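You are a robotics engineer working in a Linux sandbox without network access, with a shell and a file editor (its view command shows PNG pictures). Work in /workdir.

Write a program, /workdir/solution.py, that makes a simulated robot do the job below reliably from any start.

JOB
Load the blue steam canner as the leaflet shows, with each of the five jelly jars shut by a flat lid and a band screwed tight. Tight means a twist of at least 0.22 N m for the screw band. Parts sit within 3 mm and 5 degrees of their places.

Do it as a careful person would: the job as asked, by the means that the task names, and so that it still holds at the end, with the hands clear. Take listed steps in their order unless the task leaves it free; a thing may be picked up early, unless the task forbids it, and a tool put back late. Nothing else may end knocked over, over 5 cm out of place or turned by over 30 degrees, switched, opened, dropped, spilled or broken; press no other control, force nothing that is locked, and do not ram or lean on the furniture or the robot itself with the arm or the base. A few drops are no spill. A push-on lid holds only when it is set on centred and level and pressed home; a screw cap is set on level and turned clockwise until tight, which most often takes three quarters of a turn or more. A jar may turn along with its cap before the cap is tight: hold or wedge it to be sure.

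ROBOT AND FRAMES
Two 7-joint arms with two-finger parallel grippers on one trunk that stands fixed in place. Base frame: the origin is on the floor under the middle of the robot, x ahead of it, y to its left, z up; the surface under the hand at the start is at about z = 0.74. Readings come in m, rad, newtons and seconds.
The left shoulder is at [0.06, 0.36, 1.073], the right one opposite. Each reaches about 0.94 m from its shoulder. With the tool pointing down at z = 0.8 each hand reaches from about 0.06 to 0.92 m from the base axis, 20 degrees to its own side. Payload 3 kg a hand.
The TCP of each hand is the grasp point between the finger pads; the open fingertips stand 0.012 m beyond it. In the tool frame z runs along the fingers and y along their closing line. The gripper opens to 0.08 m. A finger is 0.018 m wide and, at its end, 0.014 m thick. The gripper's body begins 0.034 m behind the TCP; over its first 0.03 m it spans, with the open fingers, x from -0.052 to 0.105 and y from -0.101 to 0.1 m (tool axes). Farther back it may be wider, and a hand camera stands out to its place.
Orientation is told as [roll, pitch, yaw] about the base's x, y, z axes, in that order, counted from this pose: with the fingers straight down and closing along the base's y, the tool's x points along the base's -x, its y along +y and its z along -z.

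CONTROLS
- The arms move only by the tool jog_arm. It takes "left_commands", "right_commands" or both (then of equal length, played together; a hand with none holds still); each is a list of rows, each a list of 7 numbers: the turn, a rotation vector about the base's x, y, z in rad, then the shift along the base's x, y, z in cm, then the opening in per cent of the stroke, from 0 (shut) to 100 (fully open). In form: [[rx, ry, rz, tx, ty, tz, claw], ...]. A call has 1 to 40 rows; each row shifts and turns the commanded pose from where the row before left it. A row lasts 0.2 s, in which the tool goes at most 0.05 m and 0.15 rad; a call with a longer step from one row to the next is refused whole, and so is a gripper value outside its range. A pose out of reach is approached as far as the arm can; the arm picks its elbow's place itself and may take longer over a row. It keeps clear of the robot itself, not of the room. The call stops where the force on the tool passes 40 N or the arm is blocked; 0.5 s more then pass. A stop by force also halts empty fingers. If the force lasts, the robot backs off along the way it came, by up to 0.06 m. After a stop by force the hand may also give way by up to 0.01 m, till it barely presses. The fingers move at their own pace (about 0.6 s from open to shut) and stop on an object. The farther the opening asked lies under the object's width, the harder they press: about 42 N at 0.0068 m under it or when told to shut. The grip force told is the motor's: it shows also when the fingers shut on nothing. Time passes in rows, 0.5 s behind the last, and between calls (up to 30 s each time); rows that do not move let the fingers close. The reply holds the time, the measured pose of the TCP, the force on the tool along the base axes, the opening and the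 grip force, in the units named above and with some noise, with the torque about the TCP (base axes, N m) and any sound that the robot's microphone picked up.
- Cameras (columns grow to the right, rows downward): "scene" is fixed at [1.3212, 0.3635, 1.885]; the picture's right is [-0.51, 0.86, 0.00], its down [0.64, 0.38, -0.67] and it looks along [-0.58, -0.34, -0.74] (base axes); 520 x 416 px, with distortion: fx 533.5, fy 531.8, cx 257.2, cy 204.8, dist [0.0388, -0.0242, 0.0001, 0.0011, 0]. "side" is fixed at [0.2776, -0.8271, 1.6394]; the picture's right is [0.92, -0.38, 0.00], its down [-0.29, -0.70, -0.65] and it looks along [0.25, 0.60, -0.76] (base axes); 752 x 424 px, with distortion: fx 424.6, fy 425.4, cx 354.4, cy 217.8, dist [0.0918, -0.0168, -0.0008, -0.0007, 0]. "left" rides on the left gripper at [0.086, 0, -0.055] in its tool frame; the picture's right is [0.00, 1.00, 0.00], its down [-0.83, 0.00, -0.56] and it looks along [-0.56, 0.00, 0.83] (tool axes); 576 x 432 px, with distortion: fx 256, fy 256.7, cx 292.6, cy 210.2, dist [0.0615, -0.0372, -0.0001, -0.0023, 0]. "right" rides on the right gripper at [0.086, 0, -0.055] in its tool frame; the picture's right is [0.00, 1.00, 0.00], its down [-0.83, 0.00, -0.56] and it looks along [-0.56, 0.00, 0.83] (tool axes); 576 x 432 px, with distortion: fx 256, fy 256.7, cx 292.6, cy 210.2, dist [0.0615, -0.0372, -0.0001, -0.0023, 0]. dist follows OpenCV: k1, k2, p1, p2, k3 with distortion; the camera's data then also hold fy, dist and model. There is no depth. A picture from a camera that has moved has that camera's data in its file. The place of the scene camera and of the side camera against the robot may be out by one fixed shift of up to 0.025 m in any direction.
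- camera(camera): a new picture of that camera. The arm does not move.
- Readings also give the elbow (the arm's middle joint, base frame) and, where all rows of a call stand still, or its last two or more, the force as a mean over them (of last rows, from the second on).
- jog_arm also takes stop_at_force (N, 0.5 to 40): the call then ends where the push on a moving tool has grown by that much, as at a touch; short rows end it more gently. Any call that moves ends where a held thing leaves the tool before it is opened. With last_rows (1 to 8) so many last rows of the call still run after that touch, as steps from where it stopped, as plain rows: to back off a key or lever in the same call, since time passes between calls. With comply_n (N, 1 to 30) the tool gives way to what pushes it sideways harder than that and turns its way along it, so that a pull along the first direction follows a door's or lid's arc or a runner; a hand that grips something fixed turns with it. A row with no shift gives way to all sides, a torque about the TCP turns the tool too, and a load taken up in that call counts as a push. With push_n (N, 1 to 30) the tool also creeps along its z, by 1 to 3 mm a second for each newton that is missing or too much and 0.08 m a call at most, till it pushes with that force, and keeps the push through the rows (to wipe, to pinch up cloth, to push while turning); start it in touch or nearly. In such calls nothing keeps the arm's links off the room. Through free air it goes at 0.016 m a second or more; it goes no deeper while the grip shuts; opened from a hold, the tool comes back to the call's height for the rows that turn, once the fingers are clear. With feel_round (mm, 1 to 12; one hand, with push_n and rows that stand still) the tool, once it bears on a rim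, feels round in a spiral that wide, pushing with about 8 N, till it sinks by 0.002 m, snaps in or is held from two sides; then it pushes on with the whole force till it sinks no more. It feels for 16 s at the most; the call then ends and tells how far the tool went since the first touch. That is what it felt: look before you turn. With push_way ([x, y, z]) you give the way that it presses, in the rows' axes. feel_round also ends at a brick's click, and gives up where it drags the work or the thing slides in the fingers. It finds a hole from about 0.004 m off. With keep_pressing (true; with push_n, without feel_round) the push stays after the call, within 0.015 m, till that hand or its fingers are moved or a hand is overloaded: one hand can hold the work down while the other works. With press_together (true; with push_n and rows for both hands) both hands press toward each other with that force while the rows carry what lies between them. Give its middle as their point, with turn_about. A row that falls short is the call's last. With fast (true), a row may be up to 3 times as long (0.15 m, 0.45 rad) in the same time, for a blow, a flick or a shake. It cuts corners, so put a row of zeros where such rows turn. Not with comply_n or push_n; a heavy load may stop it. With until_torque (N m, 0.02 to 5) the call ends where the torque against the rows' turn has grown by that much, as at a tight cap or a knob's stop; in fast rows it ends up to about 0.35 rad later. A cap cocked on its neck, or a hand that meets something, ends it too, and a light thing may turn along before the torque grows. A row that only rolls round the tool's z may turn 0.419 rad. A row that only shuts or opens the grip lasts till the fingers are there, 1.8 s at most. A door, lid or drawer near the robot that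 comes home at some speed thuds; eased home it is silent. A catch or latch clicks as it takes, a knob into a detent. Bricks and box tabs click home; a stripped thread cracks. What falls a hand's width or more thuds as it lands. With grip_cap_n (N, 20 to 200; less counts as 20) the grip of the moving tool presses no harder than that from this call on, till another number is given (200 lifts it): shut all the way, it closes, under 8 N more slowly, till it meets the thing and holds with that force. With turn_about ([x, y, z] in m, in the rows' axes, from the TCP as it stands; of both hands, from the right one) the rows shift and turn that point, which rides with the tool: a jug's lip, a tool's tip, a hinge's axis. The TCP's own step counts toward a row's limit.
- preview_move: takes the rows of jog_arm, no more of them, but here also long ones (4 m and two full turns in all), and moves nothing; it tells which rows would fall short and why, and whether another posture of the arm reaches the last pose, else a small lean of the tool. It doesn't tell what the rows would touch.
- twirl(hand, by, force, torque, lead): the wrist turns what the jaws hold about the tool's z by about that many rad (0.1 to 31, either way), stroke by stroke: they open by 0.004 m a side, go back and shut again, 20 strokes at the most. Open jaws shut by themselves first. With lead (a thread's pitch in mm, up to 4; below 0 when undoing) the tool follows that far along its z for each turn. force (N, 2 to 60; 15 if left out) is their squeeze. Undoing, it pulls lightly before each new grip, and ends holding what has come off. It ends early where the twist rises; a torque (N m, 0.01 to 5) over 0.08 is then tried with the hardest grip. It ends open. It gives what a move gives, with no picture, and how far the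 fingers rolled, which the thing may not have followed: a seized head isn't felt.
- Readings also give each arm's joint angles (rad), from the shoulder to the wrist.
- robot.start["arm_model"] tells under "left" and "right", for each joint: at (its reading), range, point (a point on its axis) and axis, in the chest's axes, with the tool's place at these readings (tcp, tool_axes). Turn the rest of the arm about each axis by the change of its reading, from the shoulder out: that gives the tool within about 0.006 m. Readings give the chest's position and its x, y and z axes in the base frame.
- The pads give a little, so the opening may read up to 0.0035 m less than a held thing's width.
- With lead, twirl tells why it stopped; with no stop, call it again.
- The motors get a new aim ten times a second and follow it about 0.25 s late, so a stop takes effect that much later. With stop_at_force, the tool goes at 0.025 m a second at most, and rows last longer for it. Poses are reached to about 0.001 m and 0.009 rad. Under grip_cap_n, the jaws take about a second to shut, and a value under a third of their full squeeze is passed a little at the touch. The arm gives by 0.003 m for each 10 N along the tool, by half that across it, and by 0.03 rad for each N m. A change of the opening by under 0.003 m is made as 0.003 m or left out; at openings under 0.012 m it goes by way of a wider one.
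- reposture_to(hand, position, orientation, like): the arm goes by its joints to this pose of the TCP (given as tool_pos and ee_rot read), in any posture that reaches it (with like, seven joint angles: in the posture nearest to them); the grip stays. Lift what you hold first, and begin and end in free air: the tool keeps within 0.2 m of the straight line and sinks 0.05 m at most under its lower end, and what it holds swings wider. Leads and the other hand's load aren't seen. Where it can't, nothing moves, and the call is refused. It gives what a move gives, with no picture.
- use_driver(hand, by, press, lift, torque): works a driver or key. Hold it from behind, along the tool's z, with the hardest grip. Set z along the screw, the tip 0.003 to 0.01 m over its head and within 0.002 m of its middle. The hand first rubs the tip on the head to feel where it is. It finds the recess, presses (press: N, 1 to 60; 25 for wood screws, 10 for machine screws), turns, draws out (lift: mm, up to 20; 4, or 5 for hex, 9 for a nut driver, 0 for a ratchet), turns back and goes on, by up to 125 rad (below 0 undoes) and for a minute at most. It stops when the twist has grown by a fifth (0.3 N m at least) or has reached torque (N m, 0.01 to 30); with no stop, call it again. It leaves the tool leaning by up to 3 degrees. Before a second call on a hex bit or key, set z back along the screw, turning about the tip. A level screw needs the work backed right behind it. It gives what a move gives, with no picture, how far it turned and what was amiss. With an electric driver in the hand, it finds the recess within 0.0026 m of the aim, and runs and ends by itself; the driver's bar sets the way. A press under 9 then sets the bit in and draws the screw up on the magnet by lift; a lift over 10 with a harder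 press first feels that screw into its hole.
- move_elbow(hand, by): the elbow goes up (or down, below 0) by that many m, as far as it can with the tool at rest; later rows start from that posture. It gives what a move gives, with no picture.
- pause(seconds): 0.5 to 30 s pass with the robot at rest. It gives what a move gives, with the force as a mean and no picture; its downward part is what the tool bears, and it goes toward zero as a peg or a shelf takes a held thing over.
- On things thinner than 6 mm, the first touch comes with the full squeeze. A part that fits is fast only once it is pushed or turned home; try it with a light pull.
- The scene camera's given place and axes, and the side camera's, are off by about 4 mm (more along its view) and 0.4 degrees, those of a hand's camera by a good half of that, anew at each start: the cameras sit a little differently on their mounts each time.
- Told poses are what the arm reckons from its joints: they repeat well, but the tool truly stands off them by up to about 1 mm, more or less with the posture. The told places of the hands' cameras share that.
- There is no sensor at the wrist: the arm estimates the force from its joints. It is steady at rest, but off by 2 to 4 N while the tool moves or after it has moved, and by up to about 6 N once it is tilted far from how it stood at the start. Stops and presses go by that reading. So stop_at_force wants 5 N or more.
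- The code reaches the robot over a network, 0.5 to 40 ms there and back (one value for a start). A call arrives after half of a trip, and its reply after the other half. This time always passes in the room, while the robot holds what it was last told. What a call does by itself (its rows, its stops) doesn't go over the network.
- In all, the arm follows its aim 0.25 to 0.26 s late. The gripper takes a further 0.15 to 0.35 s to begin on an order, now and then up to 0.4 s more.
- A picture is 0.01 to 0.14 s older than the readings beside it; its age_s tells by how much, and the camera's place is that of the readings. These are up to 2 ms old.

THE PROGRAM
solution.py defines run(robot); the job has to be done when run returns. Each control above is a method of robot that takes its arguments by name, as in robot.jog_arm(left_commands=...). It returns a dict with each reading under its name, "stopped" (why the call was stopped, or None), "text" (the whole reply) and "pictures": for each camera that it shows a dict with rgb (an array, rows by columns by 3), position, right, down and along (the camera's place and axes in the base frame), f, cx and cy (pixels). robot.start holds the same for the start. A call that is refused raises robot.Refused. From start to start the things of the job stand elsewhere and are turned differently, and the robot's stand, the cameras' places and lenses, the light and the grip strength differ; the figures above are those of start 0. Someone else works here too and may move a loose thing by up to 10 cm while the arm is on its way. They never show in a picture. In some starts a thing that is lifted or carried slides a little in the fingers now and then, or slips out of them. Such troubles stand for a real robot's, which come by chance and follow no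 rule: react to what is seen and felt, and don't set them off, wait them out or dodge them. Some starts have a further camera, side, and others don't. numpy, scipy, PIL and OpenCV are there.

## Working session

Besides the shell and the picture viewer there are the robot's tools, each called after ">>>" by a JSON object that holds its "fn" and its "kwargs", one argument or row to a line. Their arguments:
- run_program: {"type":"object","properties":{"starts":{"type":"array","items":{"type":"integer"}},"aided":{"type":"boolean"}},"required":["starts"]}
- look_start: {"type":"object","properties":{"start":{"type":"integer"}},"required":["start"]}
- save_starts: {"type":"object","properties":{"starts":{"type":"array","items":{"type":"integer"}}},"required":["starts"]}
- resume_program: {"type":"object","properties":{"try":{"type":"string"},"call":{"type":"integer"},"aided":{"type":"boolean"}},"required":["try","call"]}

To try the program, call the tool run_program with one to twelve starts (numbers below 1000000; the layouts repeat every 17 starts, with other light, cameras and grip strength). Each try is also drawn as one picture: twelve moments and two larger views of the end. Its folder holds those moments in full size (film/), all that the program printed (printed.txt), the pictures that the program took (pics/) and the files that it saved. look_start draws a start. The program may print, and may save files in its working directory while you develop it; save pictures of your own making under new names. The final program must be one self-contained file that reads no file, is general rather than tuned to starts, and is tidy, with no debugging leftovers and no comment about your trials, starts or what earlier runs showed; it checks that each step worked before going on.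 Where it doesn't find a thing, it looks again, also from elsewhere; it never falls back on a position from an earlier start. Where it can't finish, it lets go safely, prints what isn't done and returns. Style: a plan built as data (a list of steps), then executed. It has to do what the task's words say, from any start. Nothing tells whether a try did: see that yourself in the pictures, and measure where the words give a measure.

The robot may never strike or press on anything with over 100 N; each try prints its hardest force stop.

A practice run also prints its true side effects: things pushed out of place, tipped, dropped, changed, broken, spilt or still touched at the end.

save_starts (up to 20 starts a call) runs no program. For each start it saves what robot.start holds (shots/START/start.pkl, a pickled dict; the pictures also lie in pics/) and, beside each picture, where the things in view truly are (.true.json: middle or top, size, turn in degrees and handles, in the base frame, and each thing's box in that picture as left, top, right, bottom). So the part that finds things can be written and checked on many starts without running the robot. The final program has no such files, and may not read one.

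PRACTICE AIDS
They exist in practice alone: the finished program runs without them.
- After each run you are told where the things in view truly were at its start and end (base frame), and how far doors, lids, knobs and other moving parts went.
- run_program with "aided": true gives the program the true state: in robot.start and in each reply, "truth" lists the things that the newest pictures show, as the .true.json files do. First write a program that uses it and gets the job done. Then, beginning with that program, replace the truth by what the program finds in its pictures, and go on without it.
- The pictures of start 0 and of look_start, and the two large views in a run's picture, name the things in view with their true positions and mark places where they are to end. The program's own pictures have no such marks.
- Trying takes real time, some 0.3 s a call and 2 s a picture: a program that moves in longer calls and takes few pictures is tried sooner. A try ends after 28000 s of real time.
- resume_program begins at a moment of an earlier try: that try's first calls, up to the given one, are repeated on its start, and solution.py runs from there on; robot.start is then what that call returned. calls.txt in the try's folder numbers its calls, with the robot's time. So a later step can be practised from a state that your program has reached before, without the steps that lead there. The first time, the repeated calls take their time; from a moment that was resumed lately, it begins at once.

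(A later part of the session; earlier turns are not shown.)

```bash
cd /workdir; dev/sm 019
```

```text
== 019_start0 26 steps; twists: 0.63/4 0.51/3 0.64/4 0.62/3 0.5/6 
 276.5 #153 left reposture_to {'hand': 'left', 'position': [0.42, 0.42, 1.05], 'orientation': [0, 0, 0], 'like': [0.0, -0.55, 0.0, 2.7, 0.0, 1.0, 0.0]
 886.3 PRINT #510 band 4 tight: the right arm was stopped in row 4 (right hand): the held thing left the tool; the commanded pose is now the measured 
 986.1 #567 left reposture_to {'hand': 'left', 'position': [0.42, 0.42, 1.05], 'orientation': [0, 0, 0], 'like': [0.0, -0.55, 0.0, 2.7, 0.0, 1.0, 0.0]
1151.7 #663 right reposture_to {'hand': 'right', 'position': [0.42, -0.42, 1.05], 'orientation': [0, 0, 0], 'like': [0.0, -0.55, 0.0, 2.7, 0.0, 1.0, 0
1292.1 PRINT #736 The canner is loaded. 
== 019_start1 19 steps; twists: 0.64/7 0.56/4 
 79.8 PRINT #37 rack into the pan: the right arm was stopped in row 4 (right hand): the held thing left the tool; the commanded pose is now the measur
 396.0 #218 left reposture_to {'hand': 'left', 'position': [0.42, 0.42, 1.05], 'orientation': [0, 0, 0], 'like': [0.0, -0.55, 0.0, 2.7, 0.0, 1.0, 0.0]
 810.3 PRINT #477 band 3 on its jar: the right hand has no room or reach there 
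 849.7 PRINT #496 band 3 on its jar: the right hand has no room or reach there 
 885.2 PRINT #515 band 3 on its jar: the right hand has no room or reach there 
 921.2 PRINT #534 band 3 on its jar: the right hand has no room or reach there 
 925.7 PRINT #538 Not done: band 3 on its jar, band 3 tight, band 4 on its jar, band 4 tight, band 5 on its jar, band 5 tight, dome on the pan, thermo
== 019_start2 17 steps; twists: 0.59/3 
 255.5 #144 right reposture_to {'hand': 'right', 'position': [0.42, -0.42, 1.05], 'orientation': [0, 0, 0], 'like': [0.0, -0.55, 0.0, 2.7, 0.0, 1.0, 0
 572.7 PRINT #357 band 1 tight: the right arm was stopped in row 5 (right hand): the held thing left the tool; the commanded pose is now the measured 
 669.9 #413 left reposture_to {'hand': 'left', 'position': [0.42, 0.42, 1.05], 'orientation': [0, 0, 0], 'like': [0.0, -0.55, 0.0, 2.7, 0.0, 1.0, 0.0]
 694.4 PRINT #431 band 2 on its jar: the hand met something on its way to the band 
 742.8 PRINT #458 band 2 on its jar: the hand met something on its way to the band 
 791.1 PRINT #485 band 2 on its jar: the hand met something on its way to the band 
 839.1 PRINT #512 band 2 on its jar: the hand met something on its way to the band 
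 848.9 #517 right reposture_to {'hand': 'right', 'position': [0.42, -0.42, 1.05], 'orientation': [0, 0, 0], 'like': [0.0, -0.55, 0.0, 2.7, 0.0, 1.0, 0
 848.9 PRINT #517 Not done: band 2 on its jar, band 2 tight, band 3 on its jar, band 3 tight, band 4 on its jar, band 4 tight, band 5 on its jar, band
== 019_start5 26 steps; twists: 0.62/3 0.49/5 0.39/5 0.6/3 0.39/4 
 76.2 #30 locate rack NONE near [ 0.7818 -0.3629 0.74 ] true [0.812, -0.403] z0.740 yaw -90 tilt 0
 80.7 #32 locate rack NONE near [ 0.7818 -0.3629 0.74 ] true [0.812, -0.403] z0.740 yaw -90 tilt 0
 87.1 #34 locate rack NONE near [ 0.7818 -0.3629 0.74 ] true [0.812, -0.403] z0.740 yaw -90 tilt 0
 87.1 PRINT #34 rack into the pan: the rack isn't where it was 
 410.9 #216 left reposture_to {'hand': 'left', 'position': [0.42, 0.42, 1.05], 'orientation': [0, 0, 0], 'like': [0.0, -0.55, 0.0, 2.7, 0.0, 1.0, 0.0]
1337.5 #767 locate pan NONE near [ 0.7615 -0.0396 0.74 ] true [0.761, -0.04] z0.740 yaw -90 tilt 0
1374.9 PRINT #790 thermometer into the dome: the pan isn't in view 
1500.4 #853 right reposture_to {'hand': 'right', 'position': [0.42, -0.42, 1.05], 'orientation': [0, 0, 0], 'like': [0.0, -0.55, 0.0, 2.7, 0.0, 1.0, 0
1529.5 #865 left reposture_to {'hand': 'left', 'position': [0.42, 0.42, 1.05], 'orientation': [0, 0, 0], 'like': [0.0, -0.55, 0.0, 2.7, 0.0, 1.0, 0.0]
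1531.7 PRINT #867 The canner is loaded. 
== 019_start6 26 steps; twists: 0.73/2 0.57/3 0.6/3 0.82/3 0.53/5 
 159.4 #74 left reposture_to {'hand': 'left', 'position': [0.42, 0.42, 1.05], 'orientation': [0, 0, 0], 'like': [0.0, -0.55, 0.0, 2.7, 0.0, 1.0, 0.0]}
 207.6 #104 right reposture_to {'hand': 'right', 'position': [0.42, -0.42, 1.05], 'orientation': [0, 0, 0], 'like': [0.0, -0.55, 0.0, 2.7, 0.0, 1.0, 0
 404.4 #229 left reposture_to {'hand': 'left', 'position': [0.42, 0.42, 1.05], 'orientation': [0, 0, 0], 'like': [0.0, -0.55, 0.0, 2.7, 0.0, 1.0, 0.0]
1367.8 #807 left reposture_to {'hand': 'left', 'position': [0.42, 0.42, 1.05], 'orientation': [0, 0, 0], 'like': [0.0, -0.55, 0.0, 2.7, 0.0, 1.0, 0.0]
1416.4 #834 locate pan NONE near [ 0.8098 -0.0897 0.74 ] true [0.81, -0.09] z0.740 yaw -90 tilt 0
1416.4 #835 locate pan NONE near [ 0.8098 -0.0897 0.74 ] true [0.81, -0.09] z0.740 yaw -90 tilt 0
1422.5 #837 locate pan NONE near [ 0.8098 -0.0897 0.74 ] true [0.81, -0.09] z0.740 yaw -90 tilt 0
1465.9 PRINT #860 thermometer into the dome: the pan isn't in view 
1496.8 PRINT #878 thermometer into the dome: the pan isn't in view 
1527.0 PRINT #896 thermometer into the dome: the pan isn't in view 
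1557.1 PRINT #914 thermometer into the dome: the pan isn't in view 
1563.9 PRINT #918 Not done: thermometer into the dome. 
== 019_start7 26 steps; twists: 0.55/35 0.55/9 0.65/7 0.49/7 0.57/7 
 267.6 #153 left reposture_to {'hand': 'left', 'position': [0.42, 0.42, 1.05], 'orientation': [0, 0, 0], 'like': [0.0, -0.55, 0.0, 2.7, 0.0, 1.0, 0.0]
 965.5 #641 locate band NONE near [ 0.545 -0.1302 0.74 ] true [0.621, -0.115] z0.740 yaw -82 tilt 0
 970.1 #643 locate band NONE near [ 0.545 -0.1302 0.74 ] true [0.621, -0.115] z0.740 yaw -82 tilt 0
 976.5 #645 locate band NONE near [ 0.545 -0.1302 0.74 ] true [0.621, -0.115] z0.740 yaw -82 tilt 0
 976.5 PRINT #645 band 4 on its jar: the band isn't where it was 
1470.8 #919 left reposture_to {'hand': 'left', 'position': [0.42, 0.42, 1.05], 'orientation': [0, 0, 0], 'like': [0.0, -0.55, 0.0, 2.7, 0.0, 1.0, 0.0]
1473.0 PRINT #921 The canner is loaded. 
== 019_start8 25 steps; twists: 0.35/3 0.36/3 0.51/4 0.57/4 0.46/8 
 306.9 #170 left reposture_to {'hand': 'left', 'position': [0.42, 0.42, 1.05], 'orientation': [0, 0, 0], 'like': [0.0, -0.55, 0.0, 2.7, 0.0, 1.0, 0.0]
1150.5 #669 locate pan NONE near [ 0.7108 -0.0908 0.74 ] true [0.71, -0.09] z0.740 yaw -90 tilt 0
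1150.5 #670 locate pan NONE near [ 0.7108 -0.0908 0.74 ] true [0.71, -0.09] z0.740 yaw -90 tilt 0
1156.6 #672 locate pan NONE near [ 0.7108 -0.0908 0.74 ] true [0.71, -0.09] z0.740 yaw -90 tilt 0
1163.7 #674 locate pan NONE near [ 0.7108 -0.0908 0.74 ] true [0.71, -0.09] z0.740 yaw -90 tilt 0
1163.7 PRINT #674 dome on the pan: the place for the dome isn't where it was 
1231.6 #711 locate pan NONE near [ 0.7109 -0.0905 0.74 ] true [0.71, -0.09] z0.740 yaw -90 tilt 0
1231.6 #712 locate pan NONE near [ 0.7109 -0.0905 0.74 ] true [0.71, -0.09] z0.740 yaw -90 tilt 0
1237.6 #714 locate pan NONE near [ 0.7109 -0.0905 0.74 ] true [0.71, -0.09] z0.740 yaw -90 tilt 0
1244.7 #716 locate pan NONE near [ 0.7109 -0.0905 0.74 ] true [0.71, -0.09] z0.740 yaw -90 tilt 0
1244.7 PRINT #716 dome on the pan: the place for the dome isn't where it was 
1262.2 #724 left reposture_to {'hand': 'left', 'position': [0.42, 0.42, 1.05], 'orientation': [0, 0, 0], 'like': [0.0, -0.55, 0.0, 2.7, 0.0, 1.0, 0.0]
== 019_start9 15 steps; twists: 
 511.8 #326 locate lid NONE near [0.7524 0.004 0.8115] true [0.752, 0.005] z0.861 yaw -152 tilt 1
 511.8 #327 locate lid NONE near [0.7524 0.004 0.8115] true [0.752, 0.005] z0.861 yaw -152 tilt 1
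 517.6 #329 locate lid NONE near [0.7524 0.004 0.8115] true [0.751, 0.004] z0.870 yaw 72 tilt 1
 522.3 #331 locate lid NONE near [0.7524 0.004 0.8115] true [0.753, 0.004] z0.871 yaw -20 tilt 1
 522.3 PRINT #331 band 1 on its jar: the place for the band isn't where it was 
 528.5 PRINT #334 band 1 on its jar: the right arm was stopped in row 17 (right hand): the force on the tool passed its limit at 40 N (the readings ar
 531.7 PRINT #337 band 1 on its jar: the right arm was stopped in row 3 (right hand): the force on the tool passed its limit at 40 N (the readings are
 591.1 #371 locate lid NONE near [0.7524 0.004 0.8115] true [0.806, 0.048] z0.811 yaw 80 tilt 0
 591.1 #372 locate lid NONE near [0.7524 0.004 0.8115] true [0.806, 0.048] z0.811 yaw 80 tilt 0
 596.9 #374 locate lid NONE near [0.7524 0.004 0.8115] true [0.806, 0.048] z0.811 yaw 80 tilt 0
 601.6 #376 locate lid NONE near [0.7524 0.004 0.8115] true [0.806, 0.048] z0.811 yaw 80 tilt 0
 601.6 PRINT #376 band 1 on its jar: the place for the band isn't where it was 
```

```bash
cd /workdir; ls; ls dev; wc -l dev/*.py; cat dev/build.sh; cat dev/consts.py
```

```text
dev
pics
runs
shots
solution.py
start0
v
armdata.py
base.py
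build.sh
cache_009_start1_left.pkl
cache_009_start1_right.pkl
cache_009_start2_left.pkl
cache_009_start2_right.pkl
cache_009_start3_left.pkl
cache_009_start3_right.pkl
cache_009_start4_left.pkl
cache_009_start4_right.pkl
cache_009_start6_left.pkl
cache_009_start6_right.pkl
cache_009_start9_left.pkl
cache_009_start9_right.pkl
cache_011_start17_left.pkl
cache_011_start17_right.pkl
cache_011_start18_right.pkl
cache_011_start19_left.pkl
cache_011_start19_right.pkl
cache_011_start20_left.pkl
cache_011_start20_right.pkl
cache_011_start21_left.pkl
cache_011_start21_right.pkl
cache_011_start22_left.pkl
cache_011_start22_right.pkl
cache_011_start23_left.pkl
cache_011_start23_right.pkl
cache_011_start26_left.pkl
cache_011_start26_right.pkl
cache_011_start28_left.pkl
cache_011_start28_right.pkl
cache_011_start30_left.pkl
cache_011_start30_right.pkl
cache_011_start31_left.pkl
cache_011_start31_right.pkl
cache_011_start32_left.pkl
cache_011_start32_right.pkl
cal011.pkl
col.pkl
consts.py
debug.py
dv.py
exp10.py
find.py
fits.py
head.py
job.py
job_v1.py
kin.py
lg
lib.py
motion.py
motion_old.py
o0
o1
plan.py
pr.sh
sm
t1.py
t10.py
t11.py
t12.py
t13.py
t14.py
t15.py
t16.py
t17.py
t18.py
t19.py
t2.py
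t20.py
t21.py
t3.py
t4.py
t5.py
t6.py
t7.py
t8.py
t9.py
view.py
x1.py
     1 dev/armdata.py
    68 dev/base.py
    52 dev/consts.py
   109 dev/debug.py
    74 dev/dv.py
    79 dev/exp10.py
   208 dev/find.py
    13 dev/fits.py
    43 dev/head.py
   573 dev/job.py
   520 dev/job_v1.py
    18 dev/kin.py
    53 dev/lib.py
   131 dev/motion.py
   131 dev/motion_old.py
    43 dev/plan.py
    40 dev/t1.py
    12 dev/t10.py
    11 dev/t11.py
    36 dev/t12.py
    14 dev/t13.py
     9 dev/t14.py
     7 dev/t15.py
    12 dev/t16.py
     6 dev/t17.py
    10 dev/t18.py
     2 dev/t19.py
    23 dev/t2.py
    16 dev/t20.py
     7 dev/t21.py
    10 dev/t3.py
    30 dev/t4.py
    13 dev/t5.py
    12 dev/t6.py
    15 dev/t7.py
    15 dev/t8.py
    14 dev/t9.py
    92 dev/view.py
    33 dev/x1.py
  2555 total
#!/bin/bash
# build.sh [debug [extra.py | RUN CALL [COUNT]]]
cd /workdir/dev
{ cat head.py consts.py; echo; cat view.py; echo; cat find.py motion.py job.py plan.py
  [ "$1" = debug ] && cat debug.py
  if [ -n "$3" ]; then echo "def run(robot): resume(robot, '$2', $3, ${4:-99})"; elif [ -n "$2" ]; then cat $2; fi; } > ../solution.py
python3 -c "import ast;ast.parse(open('/workdir/solution.py').read())" && wc -l ../solution.py

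# A finger from its tip to its root: z in the tool's axes, then its inner and outer face from the jaw's opening.
FINGER = [(0.012, -0.001, 0.015), (-0.010, 0.0, 0.018), (-0.030, 0.006, 0.030), (-0.045, 0.0, 0.036)]
POCKET_RADIUS, HOLE_RADIUS, PLATE = 0.060, 0.016, 0.011
DIAL_RADIUS, DIAL_HALF, STEM_RADIUS, STEM_TIP = 0.0196, 0.005, 0.003, 0.042
RAIL, KNOB_TOP = 0.758, 0.094
CRUISE, HIGH = 0.895, 0.935
PROBES = np.array([(0, 0, 0), (1, 0, 0), (-1, 0, 0), (0, 1, 0), (0, -1, 0), (2, 0, 0), (-2, 0, 0)])
EASY_POSTURE = [0.0, -0.55, 0.0, 2.7, 0.0, 1.0, 0.0]

# How a round thing looks: its edges as circles (radius, height over its foot) and how well they must fit,
# then a circle on it, its colour there and the share of the circle that must show it.
Look = namedtuple("Look", "circles fit probe colour share")
LOOKS = {
    "pan": Look([(0.110, 0.0375), (0.1045, 0.0375), (0.0963, 0.026)], 0.12, (0.106, 0.035), "blue", 0.1),
    "rack": Look([(0.0936, 0.011), (0.011, 0.060)], 0.2, (0.080, 0.011), "metal", 0.3),
    "knob": Look([(0.011, 0.060)], 0.25, (0.006, 0.060), "black", 0.3),
    "jar": Look([(0.0193, 0.058), (0.0222, 0.058), (0.0193, 0.051)], 0.22, (0.014, 0.055), "jelly", 0.25),
    "lid": Look([(0.023, 0.003), (0.023, 0.0028), (0.0186, 0.003)], 0.25, (0.012, 0.002), "metal", 0.5),
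    "band": Look([(0.0182, 0.013), (0.0258, 0.013)], 0.25, (0.022, 0.013), "gold", 0.4),
    "shut jar": Look([(0.0182, 0.061), (0.0258, 0.061)], 0.25, (0.022, 0.061), "gold", 0.4),
    "dial": Look([(0.0191, 0.1045)], 0.25, (0.01, 0.1045), "metal", 0.0),
    "dome": Look([(0.018, 0.094), (0.0053, 0.094), (0.018, 0.080)], 0.25, (0.012, 0.094), "black", 0.0),
    "block": Look([(0.0036, 0.027)], 0.1, (0.0, 0.027), "spot", 0.0),
}

# How a part is handled: how many there are, the height of the grip over its foot, its width there, the jaws'
# opening round it, how far the hand may lean, and the height of its foot when it sits in the canner.
Part = namedtuple("Part", "count grip width opening lean seat")
PARTS = {
    "rack": Part(1, 0.056, 0.0215, 0.040, 0.55, 0.744),
    "jar": Part(5, 0.045, 0.051, 0.064, 0.45, 0.755),
    "lid": Part(5, 0.0105, 0.044, 0.058, 0.0, 0.8115),
    "band": Part(5, 0.015, 0.050, 0.062, 0.0, 0.8076),
    "dome": Part(1, 0.087, 0.0355, 0.056, 0.55, 0.768),
}

# What is seen of a jar in each of its states: the kind of look and the height of that look's foot.
TOPS = {"jar": ("jar", 0.755), "lid": ("lid", 0.8115), "band": ("shut jar", 0.755), "tight": ("shut jar", 0.755)}

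# The room that a thing takes, as rings round its foot: inner radius, outer radius, height.
SHAPES = {
    "pan": [(0.095, 0.111, 0.038)],
    "rack": [(-1, 0.094, 0.024), (-1, 0.011, 0.062)],
    "jar": [(-1, 0.026, 0.061)],
    "lid": [(-1, 0.023, 0.003)],
    "band": [(-1, 0.026, 0.013)],
    "dome": [(-1, 0.103, 0.055), (-1, 0.085, 0.068), (-1, 0.05, 0.076), (-1, 0.018, 0.094)],
    "block": [(-1, 0.034, 0.027)],
    "rail": [(-1, 0.012, 0.0)],
    "meter": [(-1, 0.032, 0.052)],
}
```

```bash
cd /workdir; cat dev/job.py | head -420
```

```text
class Job:
    """What is known of the table and the canner, and the steps of the work."""

    def __init__(self, robot):
        readings = dict(robot.start)
        self.left, self.right = Arm(robot, readings, "left"), Arm(robot, readings, "right")
        self.pan = None
        self.rack, self.rack_yaw = None, None
        self.pockets = ["empty"] * 5
        self.jars = np.zeros((5, 3))
        self.dome = None
        self.meter = None
        self.missing = {kind: part.count for kind, part in PARTS.items()}
        self.table = {kind: [] for kind in SHAPES}
        self.calibrated = set()
        self.views = []

    # Getting about

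    def other(self, arm):
        return self.right if arm is self.left else self.left

    def travel(self, arm, point, axes):
        """Up, in from the leaflet and the edge of the reach, across while turning, out and down."""
        height = max(point[2], HIGH if self.dome is not None or arm.hold and arm.hold.kind == "dome" else CRUISE)
        swing = Rotation.from_matrix(axes @ arm.axes.T).magnitude()
        if apart(point, arm.pos) < 0.008 and swing < 0.05:
            return arm.move(point, axes)

        def inside(end):
            end = at(end, max(height, end[2]))
            end[0] = min(end[0], np.inf if self.pan is None else self.pan[0] + 0.02)
            return end - max(0.0, apart(end, arm.shoulder) - 0.70) * heading(bearing(end, arm.shoulder))

        poses = [(at(arm.pos, max(height, arm.pos[2])), arm.axes)]
        if apart(point, arm.pos) > 0.04 or swing > 0.2:
            poses += [(inside(arm.pos), arm.axes), (inside(point), axes)]
        poses += [(at(point, height), axes)]
        arm.follow([(arm.within_reach(*pose), pose[1]) for pose in poses] + [(point, axes)])

    def park(self, arm):
        """Take the hand to its own side, out of the other one's way, and undo any drift of the elbow."""
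        point = np.array([0.42, arm.side * 0.42, 1.05])
        if np.linalg.norm(arm.pos - point) > 0.02:
            try:
                self.travel(arm, point, attitude(0))
            except Trouble:
                arm.straighten(point)
        if abs(arm.read("joint angles") - EASY_POSTURE).max() > 0.55:
            arm.straighten(point)

    def arm_for(self, point, usual):
        """The usual arm, unless only the other one gets there; the idle one is taken out of the way."""
        arm = min((usual, self.other(usual)), key=lambda one: max(0.86, apart(point, one.shoulder)))
        self.park(self.other(arm))
        return arm

    def obstacles(self, point, spare):
        """Rings (x, y, inner radius, outer radius, top) for the things round a point, but for those within spare."""
        things = [(kind, foot) for kind, feet in self.table.items() for foot in feet]
        things += [("jar", foot) for foot, state in zip(self.jars, self.pockets) if state != "empty"]
        things += [(kind, foot) for kind, foot in (("rack", self.rack), ("dome", self.dome)) if foot is not None]
        things = [(kind, foot) for kind, foot in things if apart(foot, point) >= spare] + [("pan", self.pan)]
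        rings = [(*foot[:2], *radii, foot[2] + top) for kind, foot in things for *radii, top in SHAPES[kind]]
        return np.array([one for one in rings if apart(one, point) < one[3] + 0.15] + [(0, 0, -1, 9, TABLE - 0.001)])

    def awkwardness(self, arm, point, yaws, lean, opening, spare=0.012):
        """How badly the hand fits at the point with each of the yaws; infinite where it can't."""
        axes = attitude(yaws, lean)
        hand = point + hand_outline(opening) @ axes.swapaxes(1, 2)
        rings = self.obstacles(point, spare)
        away = apart(hand[:, :, None], rings)
        gaps = np.maximum(np.maximum(away - rings[:, 3], rings[:, 2] - away), hand[..., 2:] - rings[:, 4]).min(1)
        x, y, z = np.moveaxis(hand - self.pan, -1, 0)
        leaflet = ((x - 0.15 - 0.36 * z) * (abs(y) < 0.3)).max(1).clip(0)
        roll = abs(wrap(yaws - arm.easy_yaw(point)))
        stretch = np.maximum(arm.stretch(point, axes), arm.stretch(point + 0.04 * UP, axes))
        cost = ((1 - gaps / 0.012).clip(0) ** 2).sum(1) + 15 * leaflet + 0.01 * roll ** 2 + lean ** 2
        cost += 20 * (stretch - 0.69).clip(0)
        return np.where((gaps.min(1) > -0.002) & (roll < 2.55) & (stretch < 0.706), cost, np.inf)

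    def choose(self, arm, points, opening, most):
        """One lean, and a yaw for each of the points, with which the hand fits best."""
        yaws, options = np.radians(np.arange(-180, 180, 6)), []
        for lean in np.linspace(-most, most, 2 * round(most / 0.07) + 1):
            costs = np.array([self.awkwardness(arm, point, yaws, lean, opening) for point in points])
            options.append((costs.min(1).sum(), lean, yaws[costs.argmin(1)]))
        cost, lean, best = min(options, key=lambda one: one[0])
        require(np.isfinite(cost), f"the {arm.name} hand has no room or reach there")
        return [attitude(yaw, lean) for yaw in best]

    # Looking

    def look_at(self, arm, point, roll, height, aside=0.0):
        yaw = arm.easy_yaw(point) + roll
        self.travel(arm, arm.within_reach(at(point, height) + aside * heading(yaw), attitude(yaw)), attitude(yaw))
        return arm.look()

    def seek(self, arm, near, find):
        """What find makes of the hand's view; where that is nothing, of views from other sides."""
        found, upright = find(arm.look()), turn(-yaw_of(arm.axes) * UP) @ arm.axes
        point = at(near, max(arm.pos[2] + 0.01, CRUISE - 0.02))
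        for roll in sorted((1.6, 0.0, -1.6), key=lambda roll: -abs(wrap(arm.easy_yaw(near) + roll - yaw_of(arm.axes))))[:2]:
            if found is None:
                axes = turn((arm.easy_yaw(near) + roll) * UP) @ upright
                self.travel(arm, arm.within_reach(point, axes), axes)
                found = find(arm.look())
        return found

    def sight(self, arm, kind, near, half=0.012):
        foot = self.seek(arm, near, lambda view: locate(view, kind, near, half))
        require(foot is not None, f"the {kind} isn't where it was")
        return foot

    def survey(self):
        """Find the pan and all that still stands on the table."""
        self.views, middle = [], np.array([0.7, 0.0, TABLE])
        for arm in (self.left, self.right):
            self.overlook(arm, (0.52, arm.side * 0.28), -0.2)
        pans = search(self.views, "pan", middle, 0.32)
        x, y, _ = pans[0][1] if pans else middle
        for arm in (self.right, self.left):
            self.overlook(arm, (x - 0.2, y + arm.side * 0.1), -0.2)
            self.overlook(arm, (min(x - 0.02, 0.7), y + arm.side * 0.33), -0.1)
        pans = search(self.views, "pan", middle, 0.32)
        require(pans, "the pan isn't in view")
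        self.move_pan(pans[0][1], 0.008)
        for kind, count in {**self.missing, "block": 1}.items():
            self.table[kind] = self.find_loose(kind, count)
        if not self.table["rail"]:
            pairs = [(a, b) for a, b in itertools.combinations(self.table["lid"], 2) if apart(a, b) < 0.07]
            self.table["rail"] = [a + share * (b - a) for a, b in pairs for share in np.linspace(-0.5, 1.5, 9)]
        self.table["meter"] = self.find_glints()[:1]

    def overlook(self, arm, point, lean):
        self.park(self.other(arm))
        arm.opening = 0.08
        self.travel(arm, at(point, 1.06), attitude(0, lean))
        self.views.append(arm.look())

    def find_glints(self):
        """Places where the thermometer may be, the likeliest first."""
        taken = [(self.pan, 0.11)] + [(foot, SHAPES[kind][0][1] + 0.008) for kind in PARTS for foot in self.table[kind]]
        return [point for _, point in search_meter(self.views, self.pan, (0.26, 0.66))
                if all(apart(point, foot) > radius for foot, radius in taken)
                and (point[0] < self.pan[0] + 0.17 or apart(point, at((point[0], self.pan[1]), 0)) > 0.24)]

    def move_pan(self, foot, slack=0.0):
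        """Note where the pan is seen; what it holds goes along when it has really moved."""
        if self.pan is not None and apart(foot, self.pan) > 0.008 and self.rack is not None:
            self.rack, self.jars = self.rack + foot - self.pan, self.jars + foot - self.pan
            self.dome = None if self.dome is None else at(foot, self.dome[2])
        if self.pan is None or apart(foot, self.pan) > slack:
            self.pan = foot

    def find_loose(self, kind, count):
        levels = (RAIL, TABLE) if kind == "lid" else (TABLE,)
        found = [one for z in levels if count for one in search(self.views, kind, at(self.pan, z), (0.32, 0.66))]
        feet = []
        for _, foot in sorted(found, key=lambda one: -one[0]):
            if apart(foot, self.pan) > 0.115 and all(apart(foot, other) > 0.04 for other in feet):
                feet.append(foot)
        return feet[:count]

    def calibrate_camera(self, arm):
        """Learn the true place of the hand's camera from three views of the rack's steam holes."""
        foot = self.next_loose("rack", arm) if self.rack is None else self.rack
        self.park(self.other(arm))
        found = calibrate([self.look_at(arm, foot, arm.side * roll, 0.88) for roll in (2, 0, -2)], foot)
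        require(found, "the rack's holes aren't clear")
        arm.camera.mount, foot, self.rack_yaw = found
        if self.rack is None:
            self.table["rack"] = [foot]
        else:
            self.rack = foot

    def next_loose(self, kind, arm):
        require(self.table[kind], f"no {kind} is in view")
        return min(self.table[kind], key=lambda foot: apart(foot, arm.shoulder))

    # Taking and setting down

    def approach(self, arm, kind, foot, axes, opening):
        """Hover close over a thing; returns its foot once two looks agree on it."""
        arm.opening, top = opening, LOOKS[kind].circles[-1 if kind == "rack" else 0][1]
        self.travel(arm, arm.within_reach(at(foot, max(CRUISE, foot[2] + top + 0.06)), axes), axes)
        first = self.sight(arm, kind, foot, 0.02)
        require(apart(first, foot) < 0.012, f"the {kind} has moved")
        self.travel(arm, first + (top + 0.026) * UP, axes)
        foot = self.sight(arm, kind, first)
        require(apart(first, foot) < 0.006, f"the {kind} is moving")
        self.travel(arm, foot + (top + 0.022) * UP, axes)
        arm.align(foot + (top + 0.022) * UP, axes)
        return foot

    def grasp(self, arm, kind, point, width):
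        require(arm.creep(point) < 0.003, f"the hand met something on its way to the {kind}")
        arm.grip(0.0)
        require(arm.holds(width), f"the {kind} isn't properly between the fingers")

    def take(self, arm, kind, near, axes):
        part = PARTS[kind]
        foot = self.approach(arm, kind, near, axes, part.opening)
        self.grasp(arm, kind, foot + part.grip * UP, part.width)
        arm.hold = Hold(kind, arm.pos[2] - foot[2], arm.pos, axes)
        self.table[kind] = [other for other in self.table[kind] if other is not near]
        arm.move(arm.pos + 0.015 * UP, axes, step=0.008)
        require(arm.holds(part.width), f"the {kind} slipped out")

    def lower(self, arm, seat, axes, hover, depth, aim=None):
        """Set what the hand holds on its seat, which aim finds anew in a view; depth is how far it goes in.

        Where it lands on an edge instead, the places round about are tried in turn.
        """
        kind, drop = arm.hold.kind, arm.hold.drop
        above = arm.within_reach(seat + (drop + hover) * UP, axes)
        for aside in PROBES * (0.0013 if kind == "band" else 0.0022):
            self.travel(arm, above, axes)
            require(arm.width > 0.01, f"the {kind} slipped out")
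            view = arm.look()
            slide = slide_of(view, kind, arm.pos - drop * UP)
            if aim:
                found = aim(view)
                seat = self.seek(arm, seat, aim) if found is None else found
                require(seat is not None, f"the place for the {kind} isn't where it was")
            point = seat + (drop + slide) * UP + turn(yaw_of(axes) * UP) @ aside
            self.travel(arm, point + (depth + 0.005) * UP, axes)
            arm.align(point + (depth + 0.005) * UP, axes)
            arm.creep(point - min(0.004, depth / 2) * UP, step=0.0015, force=6)
            if arm.pos[2] - point[2] < max(0.003, min(0.006, depth / 2)):
                return seat
        raise Trouble(f"the {kind} doesn't go into its place")

    def release(self, arm, opening, rise=0.05):
        arm.grip(opening)
        arm.hold = None
        arm.move(arm.pos + 0.02 * UP, step=0.01)
        arm.move(arm.within_reach(arm.pos + (rise - 0.02) * UP, arm.axes))

    def let_go(self):
        """Put back whatever is held, then take both hands clear."""
        for arm in sorted((self.left, self.right), key=lambda one: one.hold is not None):
            if arm.hold and arm.width > 0.003:
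                self.travel(arm, arm.hold.origin + 0.025 * UP, arm.hold.axes)
                arm.creep(arm.hold.origin - 0.001 * UP, step=0.003)
            arm.hold = None
            if arm.opening == 0:
                arm.grip(min(0.08, arm.width + 0.012))
            away = -0.15 * arm.axes[:, 2] if arm.axes[2, 2] > -0.6 else 0.04 * UP
            arm.jog(arm.rows([(arm.within_reach(arm.pos + away, arm.axes), arm.axes)], 0.015))
            self.park(arm)

    # The rack

    def load_rack(self):
        foot = self.next_loose("rack", self.right)
        arm, part = self.arm_for(foot, self.right), PARTS["rack"]
        self.move_pan(self.sight_pan(arm))
        seat = at(self.pan, part.seat)
        pick, place = self.choose(arm, [foot + part.grip * UP, seat + part.grip * UP], part.opening, part.lean)
        self.take(arm, "rack", foot, pick)
        self.lower(arm, seat, place, 0.06, 0.034)
        self.release(arm, part.opening, 0.07)
        self.rack, self.missing["rack"] = seat, 0
        self.rack = self.sight(arm, "rack", seat)

    def sight_pan(self, arm):
        feet = [locate(self.look_at(arm, self.pan, roll, HIGH), "pan", self.pan, 0.015) for roll in (0.8, -0.8)]
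        require(all(foot is not None for foot in feet) and apart(*feet) < 0.004, "the pan isn't where it was")
        return np.mean(feet, 0)

    def confirm_pan(self, view, z):
        foot = locate(view, "pan", self.pan, 0.012)
        return at(self.pan, z) if foot is not None and apart(foot, self.pan) < 0.007 else None

    def serve(self, arm, state, reach):
        """The next pocket in this state; the rack is turned first if none of them is within the reach."""
        due = np.array([one == state for one in self.pockets])

        def distances(angle):
            return np.where(due, apart(pocket_floors(self.rack, self.rack_yaw + angle), arm.shoulder), np.inf)

        if distances(0).min() > reach:
            self.turn_rack(max(np.radians(np.arange(-180, 180, 4)), key=lambda angle: (
                (distances(angle) < reach - 0.004).sum() - 0.1 * abs(angle) - 20 * max(reach - 0.004, distances(angle).min()))))
        return int(np.argmax(np.where(distances(0) <= max(reach, distances(0).min()), distances(0), 0)))

    def turn_rack(self, angle):
        """Turn the rack in the pan by its knob, taking its weight off the pan meanwhile."""
        arm, part = self.arm_for(self.rack, self.right), PARTS["rack"]
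        count = int(abs(angle) / 1.05) + 1
        for stroke in [angle / count] * count:
            point, yaws, options = self.rack + (part.grip + 0.002) * UP, np.radians(np.arange(-180, 180, 6)), []
            for lean in np.linspace(-0.24, 0.24, 9):
                free = arm.stretch(point, attitude(yaws + stroke, lean)) < 0.704
                free &= abs(wrap(yaws - arm.easy_yaw(point)) + stroke) < 2.55
                costs = np.where(free, self.awkwardness(arm, point, yaws, lean, 0.030), np.inf)
                options.append((costs.min(), yaws[costs.argmin()], lean))
            cost, yaw, lean = min(options)
            require(np.isfinite(cost), "the hand has no room at the rack's knob")
            foot = self.approach(arm, "knob", self.rack, attitude(yaw, lean), 0.030)
            self.grasp(arm, "knob", at(foot, point[2]), part.width)
            start, way = arm.pos, at(self.pan - arm.pos, 0).clip(-0.002, 0.002)
            poses = [(start + share * way + 0.0045 * UP, attitude(yaw + share * stroke, lean))
                     for share in np.linspace(0, 1, 16)]
            arm.follow(poses + [(start + way, poses[-1][1])], step=0.0015)
            self.release(arm, 0.030, 0.08)
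            self.rack, self.jars = at(start + way, part.seat), self.jars + at(start + way - self.rack, 0)
            self.follow_rack(arm.look(), np.linspace(0, 1.1 * stroke, 45))

    def follow_rack(self, view, angles):
        """Note by which of these angles the rack has turned, going by the jars in it."""
        play, turns = level_grid(np.zeros(3), 0.004, 0.001).reshape(-1, 1, 3), turn(np.outer(angles, UP))
        fits = []
        for foot, state in zip(self.jars, self.pockets):
            if state != "empty":
                kind, z = TOPS[state]
                feet = at(self.rack, z) + turns @ at(foot - self.rack, 0) + play
                fits.append(circle_fit(view, kind, feet.reshape(-1, 3)).reshape(-1, len(angles)))
        fits = ndimage.gaussian_filter1d(np.max(fits, 1).mean(0), 1.0)
        require(fits.max() > 0.18, "the jars in the rack aren't clear")
        self.rack_yaw += angles[fits.argmax()]
        self.jars = self.rack + (self.jars - self.rack) @ turns[fits.argmax()].T

    # Jars, lids and bands

    def sight_pocket(self, view, pocket):
        yaw, dots, holes = match_holes(view, self.rack, self.rack_yaw + np.radians(np.arange(-9, 10, 1.5)))
        own = holes // 7 == pocket
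        if own.sum() < 3 and len(holes) < 10:
            return None
        errors = dots - rack_holes(self.rack, yaw)[holes]
        self.rack_yaw = yaw
        return pocket_floors(self.rack, yaw)[pocket] + np.median(errors[own] if own.sum() >= 3 else errors, 0)

    def transfer(self, arm, kind, seat):
        """Take the next part of a kind; returns the hand's attitude for setting it on the seat."""
        part, foot = PARTS[kind], self.next_loose(kind, arm)
        self.park(self.other(arm))
        pick, place = self.choose(arm, [foot + part.grip * UP, seat + part.grip * UP], part.opening, part.lean)
        self.take(arm, kind, foot, pick)
        return place

    def load_jar(self):
        arm = self.left
        pocket = self.serve(arm, "empty", 0.835)
        seat = pocket_floors(self.rack, self.rack_yaw)[pocket]
        axes = self.transfer(arm, "jar", seat)
        seat = self.lower(arm, seat, axes, 0.1, 0.012, lambda view: self.sight_pocket(view, pocket))
        self.release(arm, PARTS["jar"].opening)
        self.jars[pocket] = self.sight(arm, "jar", seat)
        require(apart(self.jars[pocket], seat) < 0.004, "the jar isn't in its pocket")
        self.pockets[pocket] = "jar"
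        self.missing["jar"] -= 1

    def sight_top(self, view, kind, pocket, z):
        foot = locate(view, kind, at(self.jars[pocket], PARTS[kind].seat), 0.01)
        if foot is None:
            return None
        self.jars[pocket] = at(foot, PARTS["jar"].seat)
        return at(foot, z)

    def load_lid(self):
        arm, part = self.right, PARTS["lid"]
        pocket = self.serve(arm, "jar", 0.785)
        above = at(self.jars[pocket], part.seat + 0.004)
        axes = self.transfer(arm, "lid", above)
        above = self.lower(arm, above, axes, 0.04, 0.0, lambda view: self.sight_top(view, "jar", pocket, above[2]))
        self.release(arm, part.opening, 0.04)
        require(apart(self.sight(arm, "lid", at(above, part.seat)), above) < 0.003, "the lid lies askew")
        self.pockets[pocket] = "lid"
        self.missing["lid"] -= 1

    def load_band(self):
        arm, part = self.right, PARTS["band"]
        pocket = self.serve(arm, "lid", 0.785)
        seat = at(self.jars[pocket], part.seat)
        self.transfer(arm, "band", seat)
        axes = attitude(arm.easy_yaw(seat) + 2.35)
        self.lower(arm, seat, axes, 0.05, 0.007, lambda view: self.sight_top(view, "lid", pocket, part.seat))
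        self.pockets[pocket] = "band"
        self.missing["band"] -= 1
        arm.hold = None
        for stroke in range(2):
            if stroke:
                point = arm.pos
                arm.grip(0.058)
                arm.follow([(point + 0.016 * UP, arm.axes), (point + 0.016 * UP, axes)], step=0.008)
                self.grasp(arm, "band", point, part.width)
            arm.jog([arm.row(-0.14 * UP)] * 33, push_n=9, until_torque=0.4)
        self.release(arm, 0.058, 0.03)

    def tighten(self):
        """Lift a jar by its band, hold it with the other hand, twist the band tight and set the jar back."""
        arm, helper, part = self.right, self.left, PARTS["band"]
        pocket = self.pockets.index("band")
        station, back = np.array([self.pan[0] - 0.17, 0.0, 0.93]), np.array([0.0, 1.0, 0.0])
        level, across = attitude(-np.pi / 2, np.pi / 2), attitude(np.pi / 2)
        seat = at(self.jars[pocket], PARTS["jar"].seat)
        axes, = self.choose(arm, [seat + 0.063 * UP], 0.058, 0.0)
        foot = self.approach(arm, "shut jar", seat, axes, 0.060)
        self.grasp(arm, "band", foot + 0.063 * UP, part.width)
        arm.hold = Hold("shut jar", arm.pos[2] - seat[2], arm.pos, axes)
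        arm.move(arm.pos + 0.02 * UP, axes, step=0.008)
        self.travel(arm, station + 0.037 * UP, across)
        require(arm.holds(part.width), "the jar slipped out")
        helper.opening = 0.075
        self.travel(helper, station + 0.09 * back, level)
        helper.align(station + 0.04 * back, level)
        self.grasp(helper, "jar", station, PARTS["jar"].width)
        tight = self.twist(arm, station + 0.037 * UP)
        helper.grip(0.075)
        helper.follow([(station + 0.04 * back, level), (station + 0.25 * back, level)], step=0.03)
        self.park(helper)
        self.lower(arm, seat, axes, 0.1, 0.012, lambda view: self.sight_pocket(view, pocket))
        self.release(arm, 0.058)
        self.jars[pocket] = self.sight(arm, "shut jar", seat)
        require(tight, "the band doesn't get tight")
```

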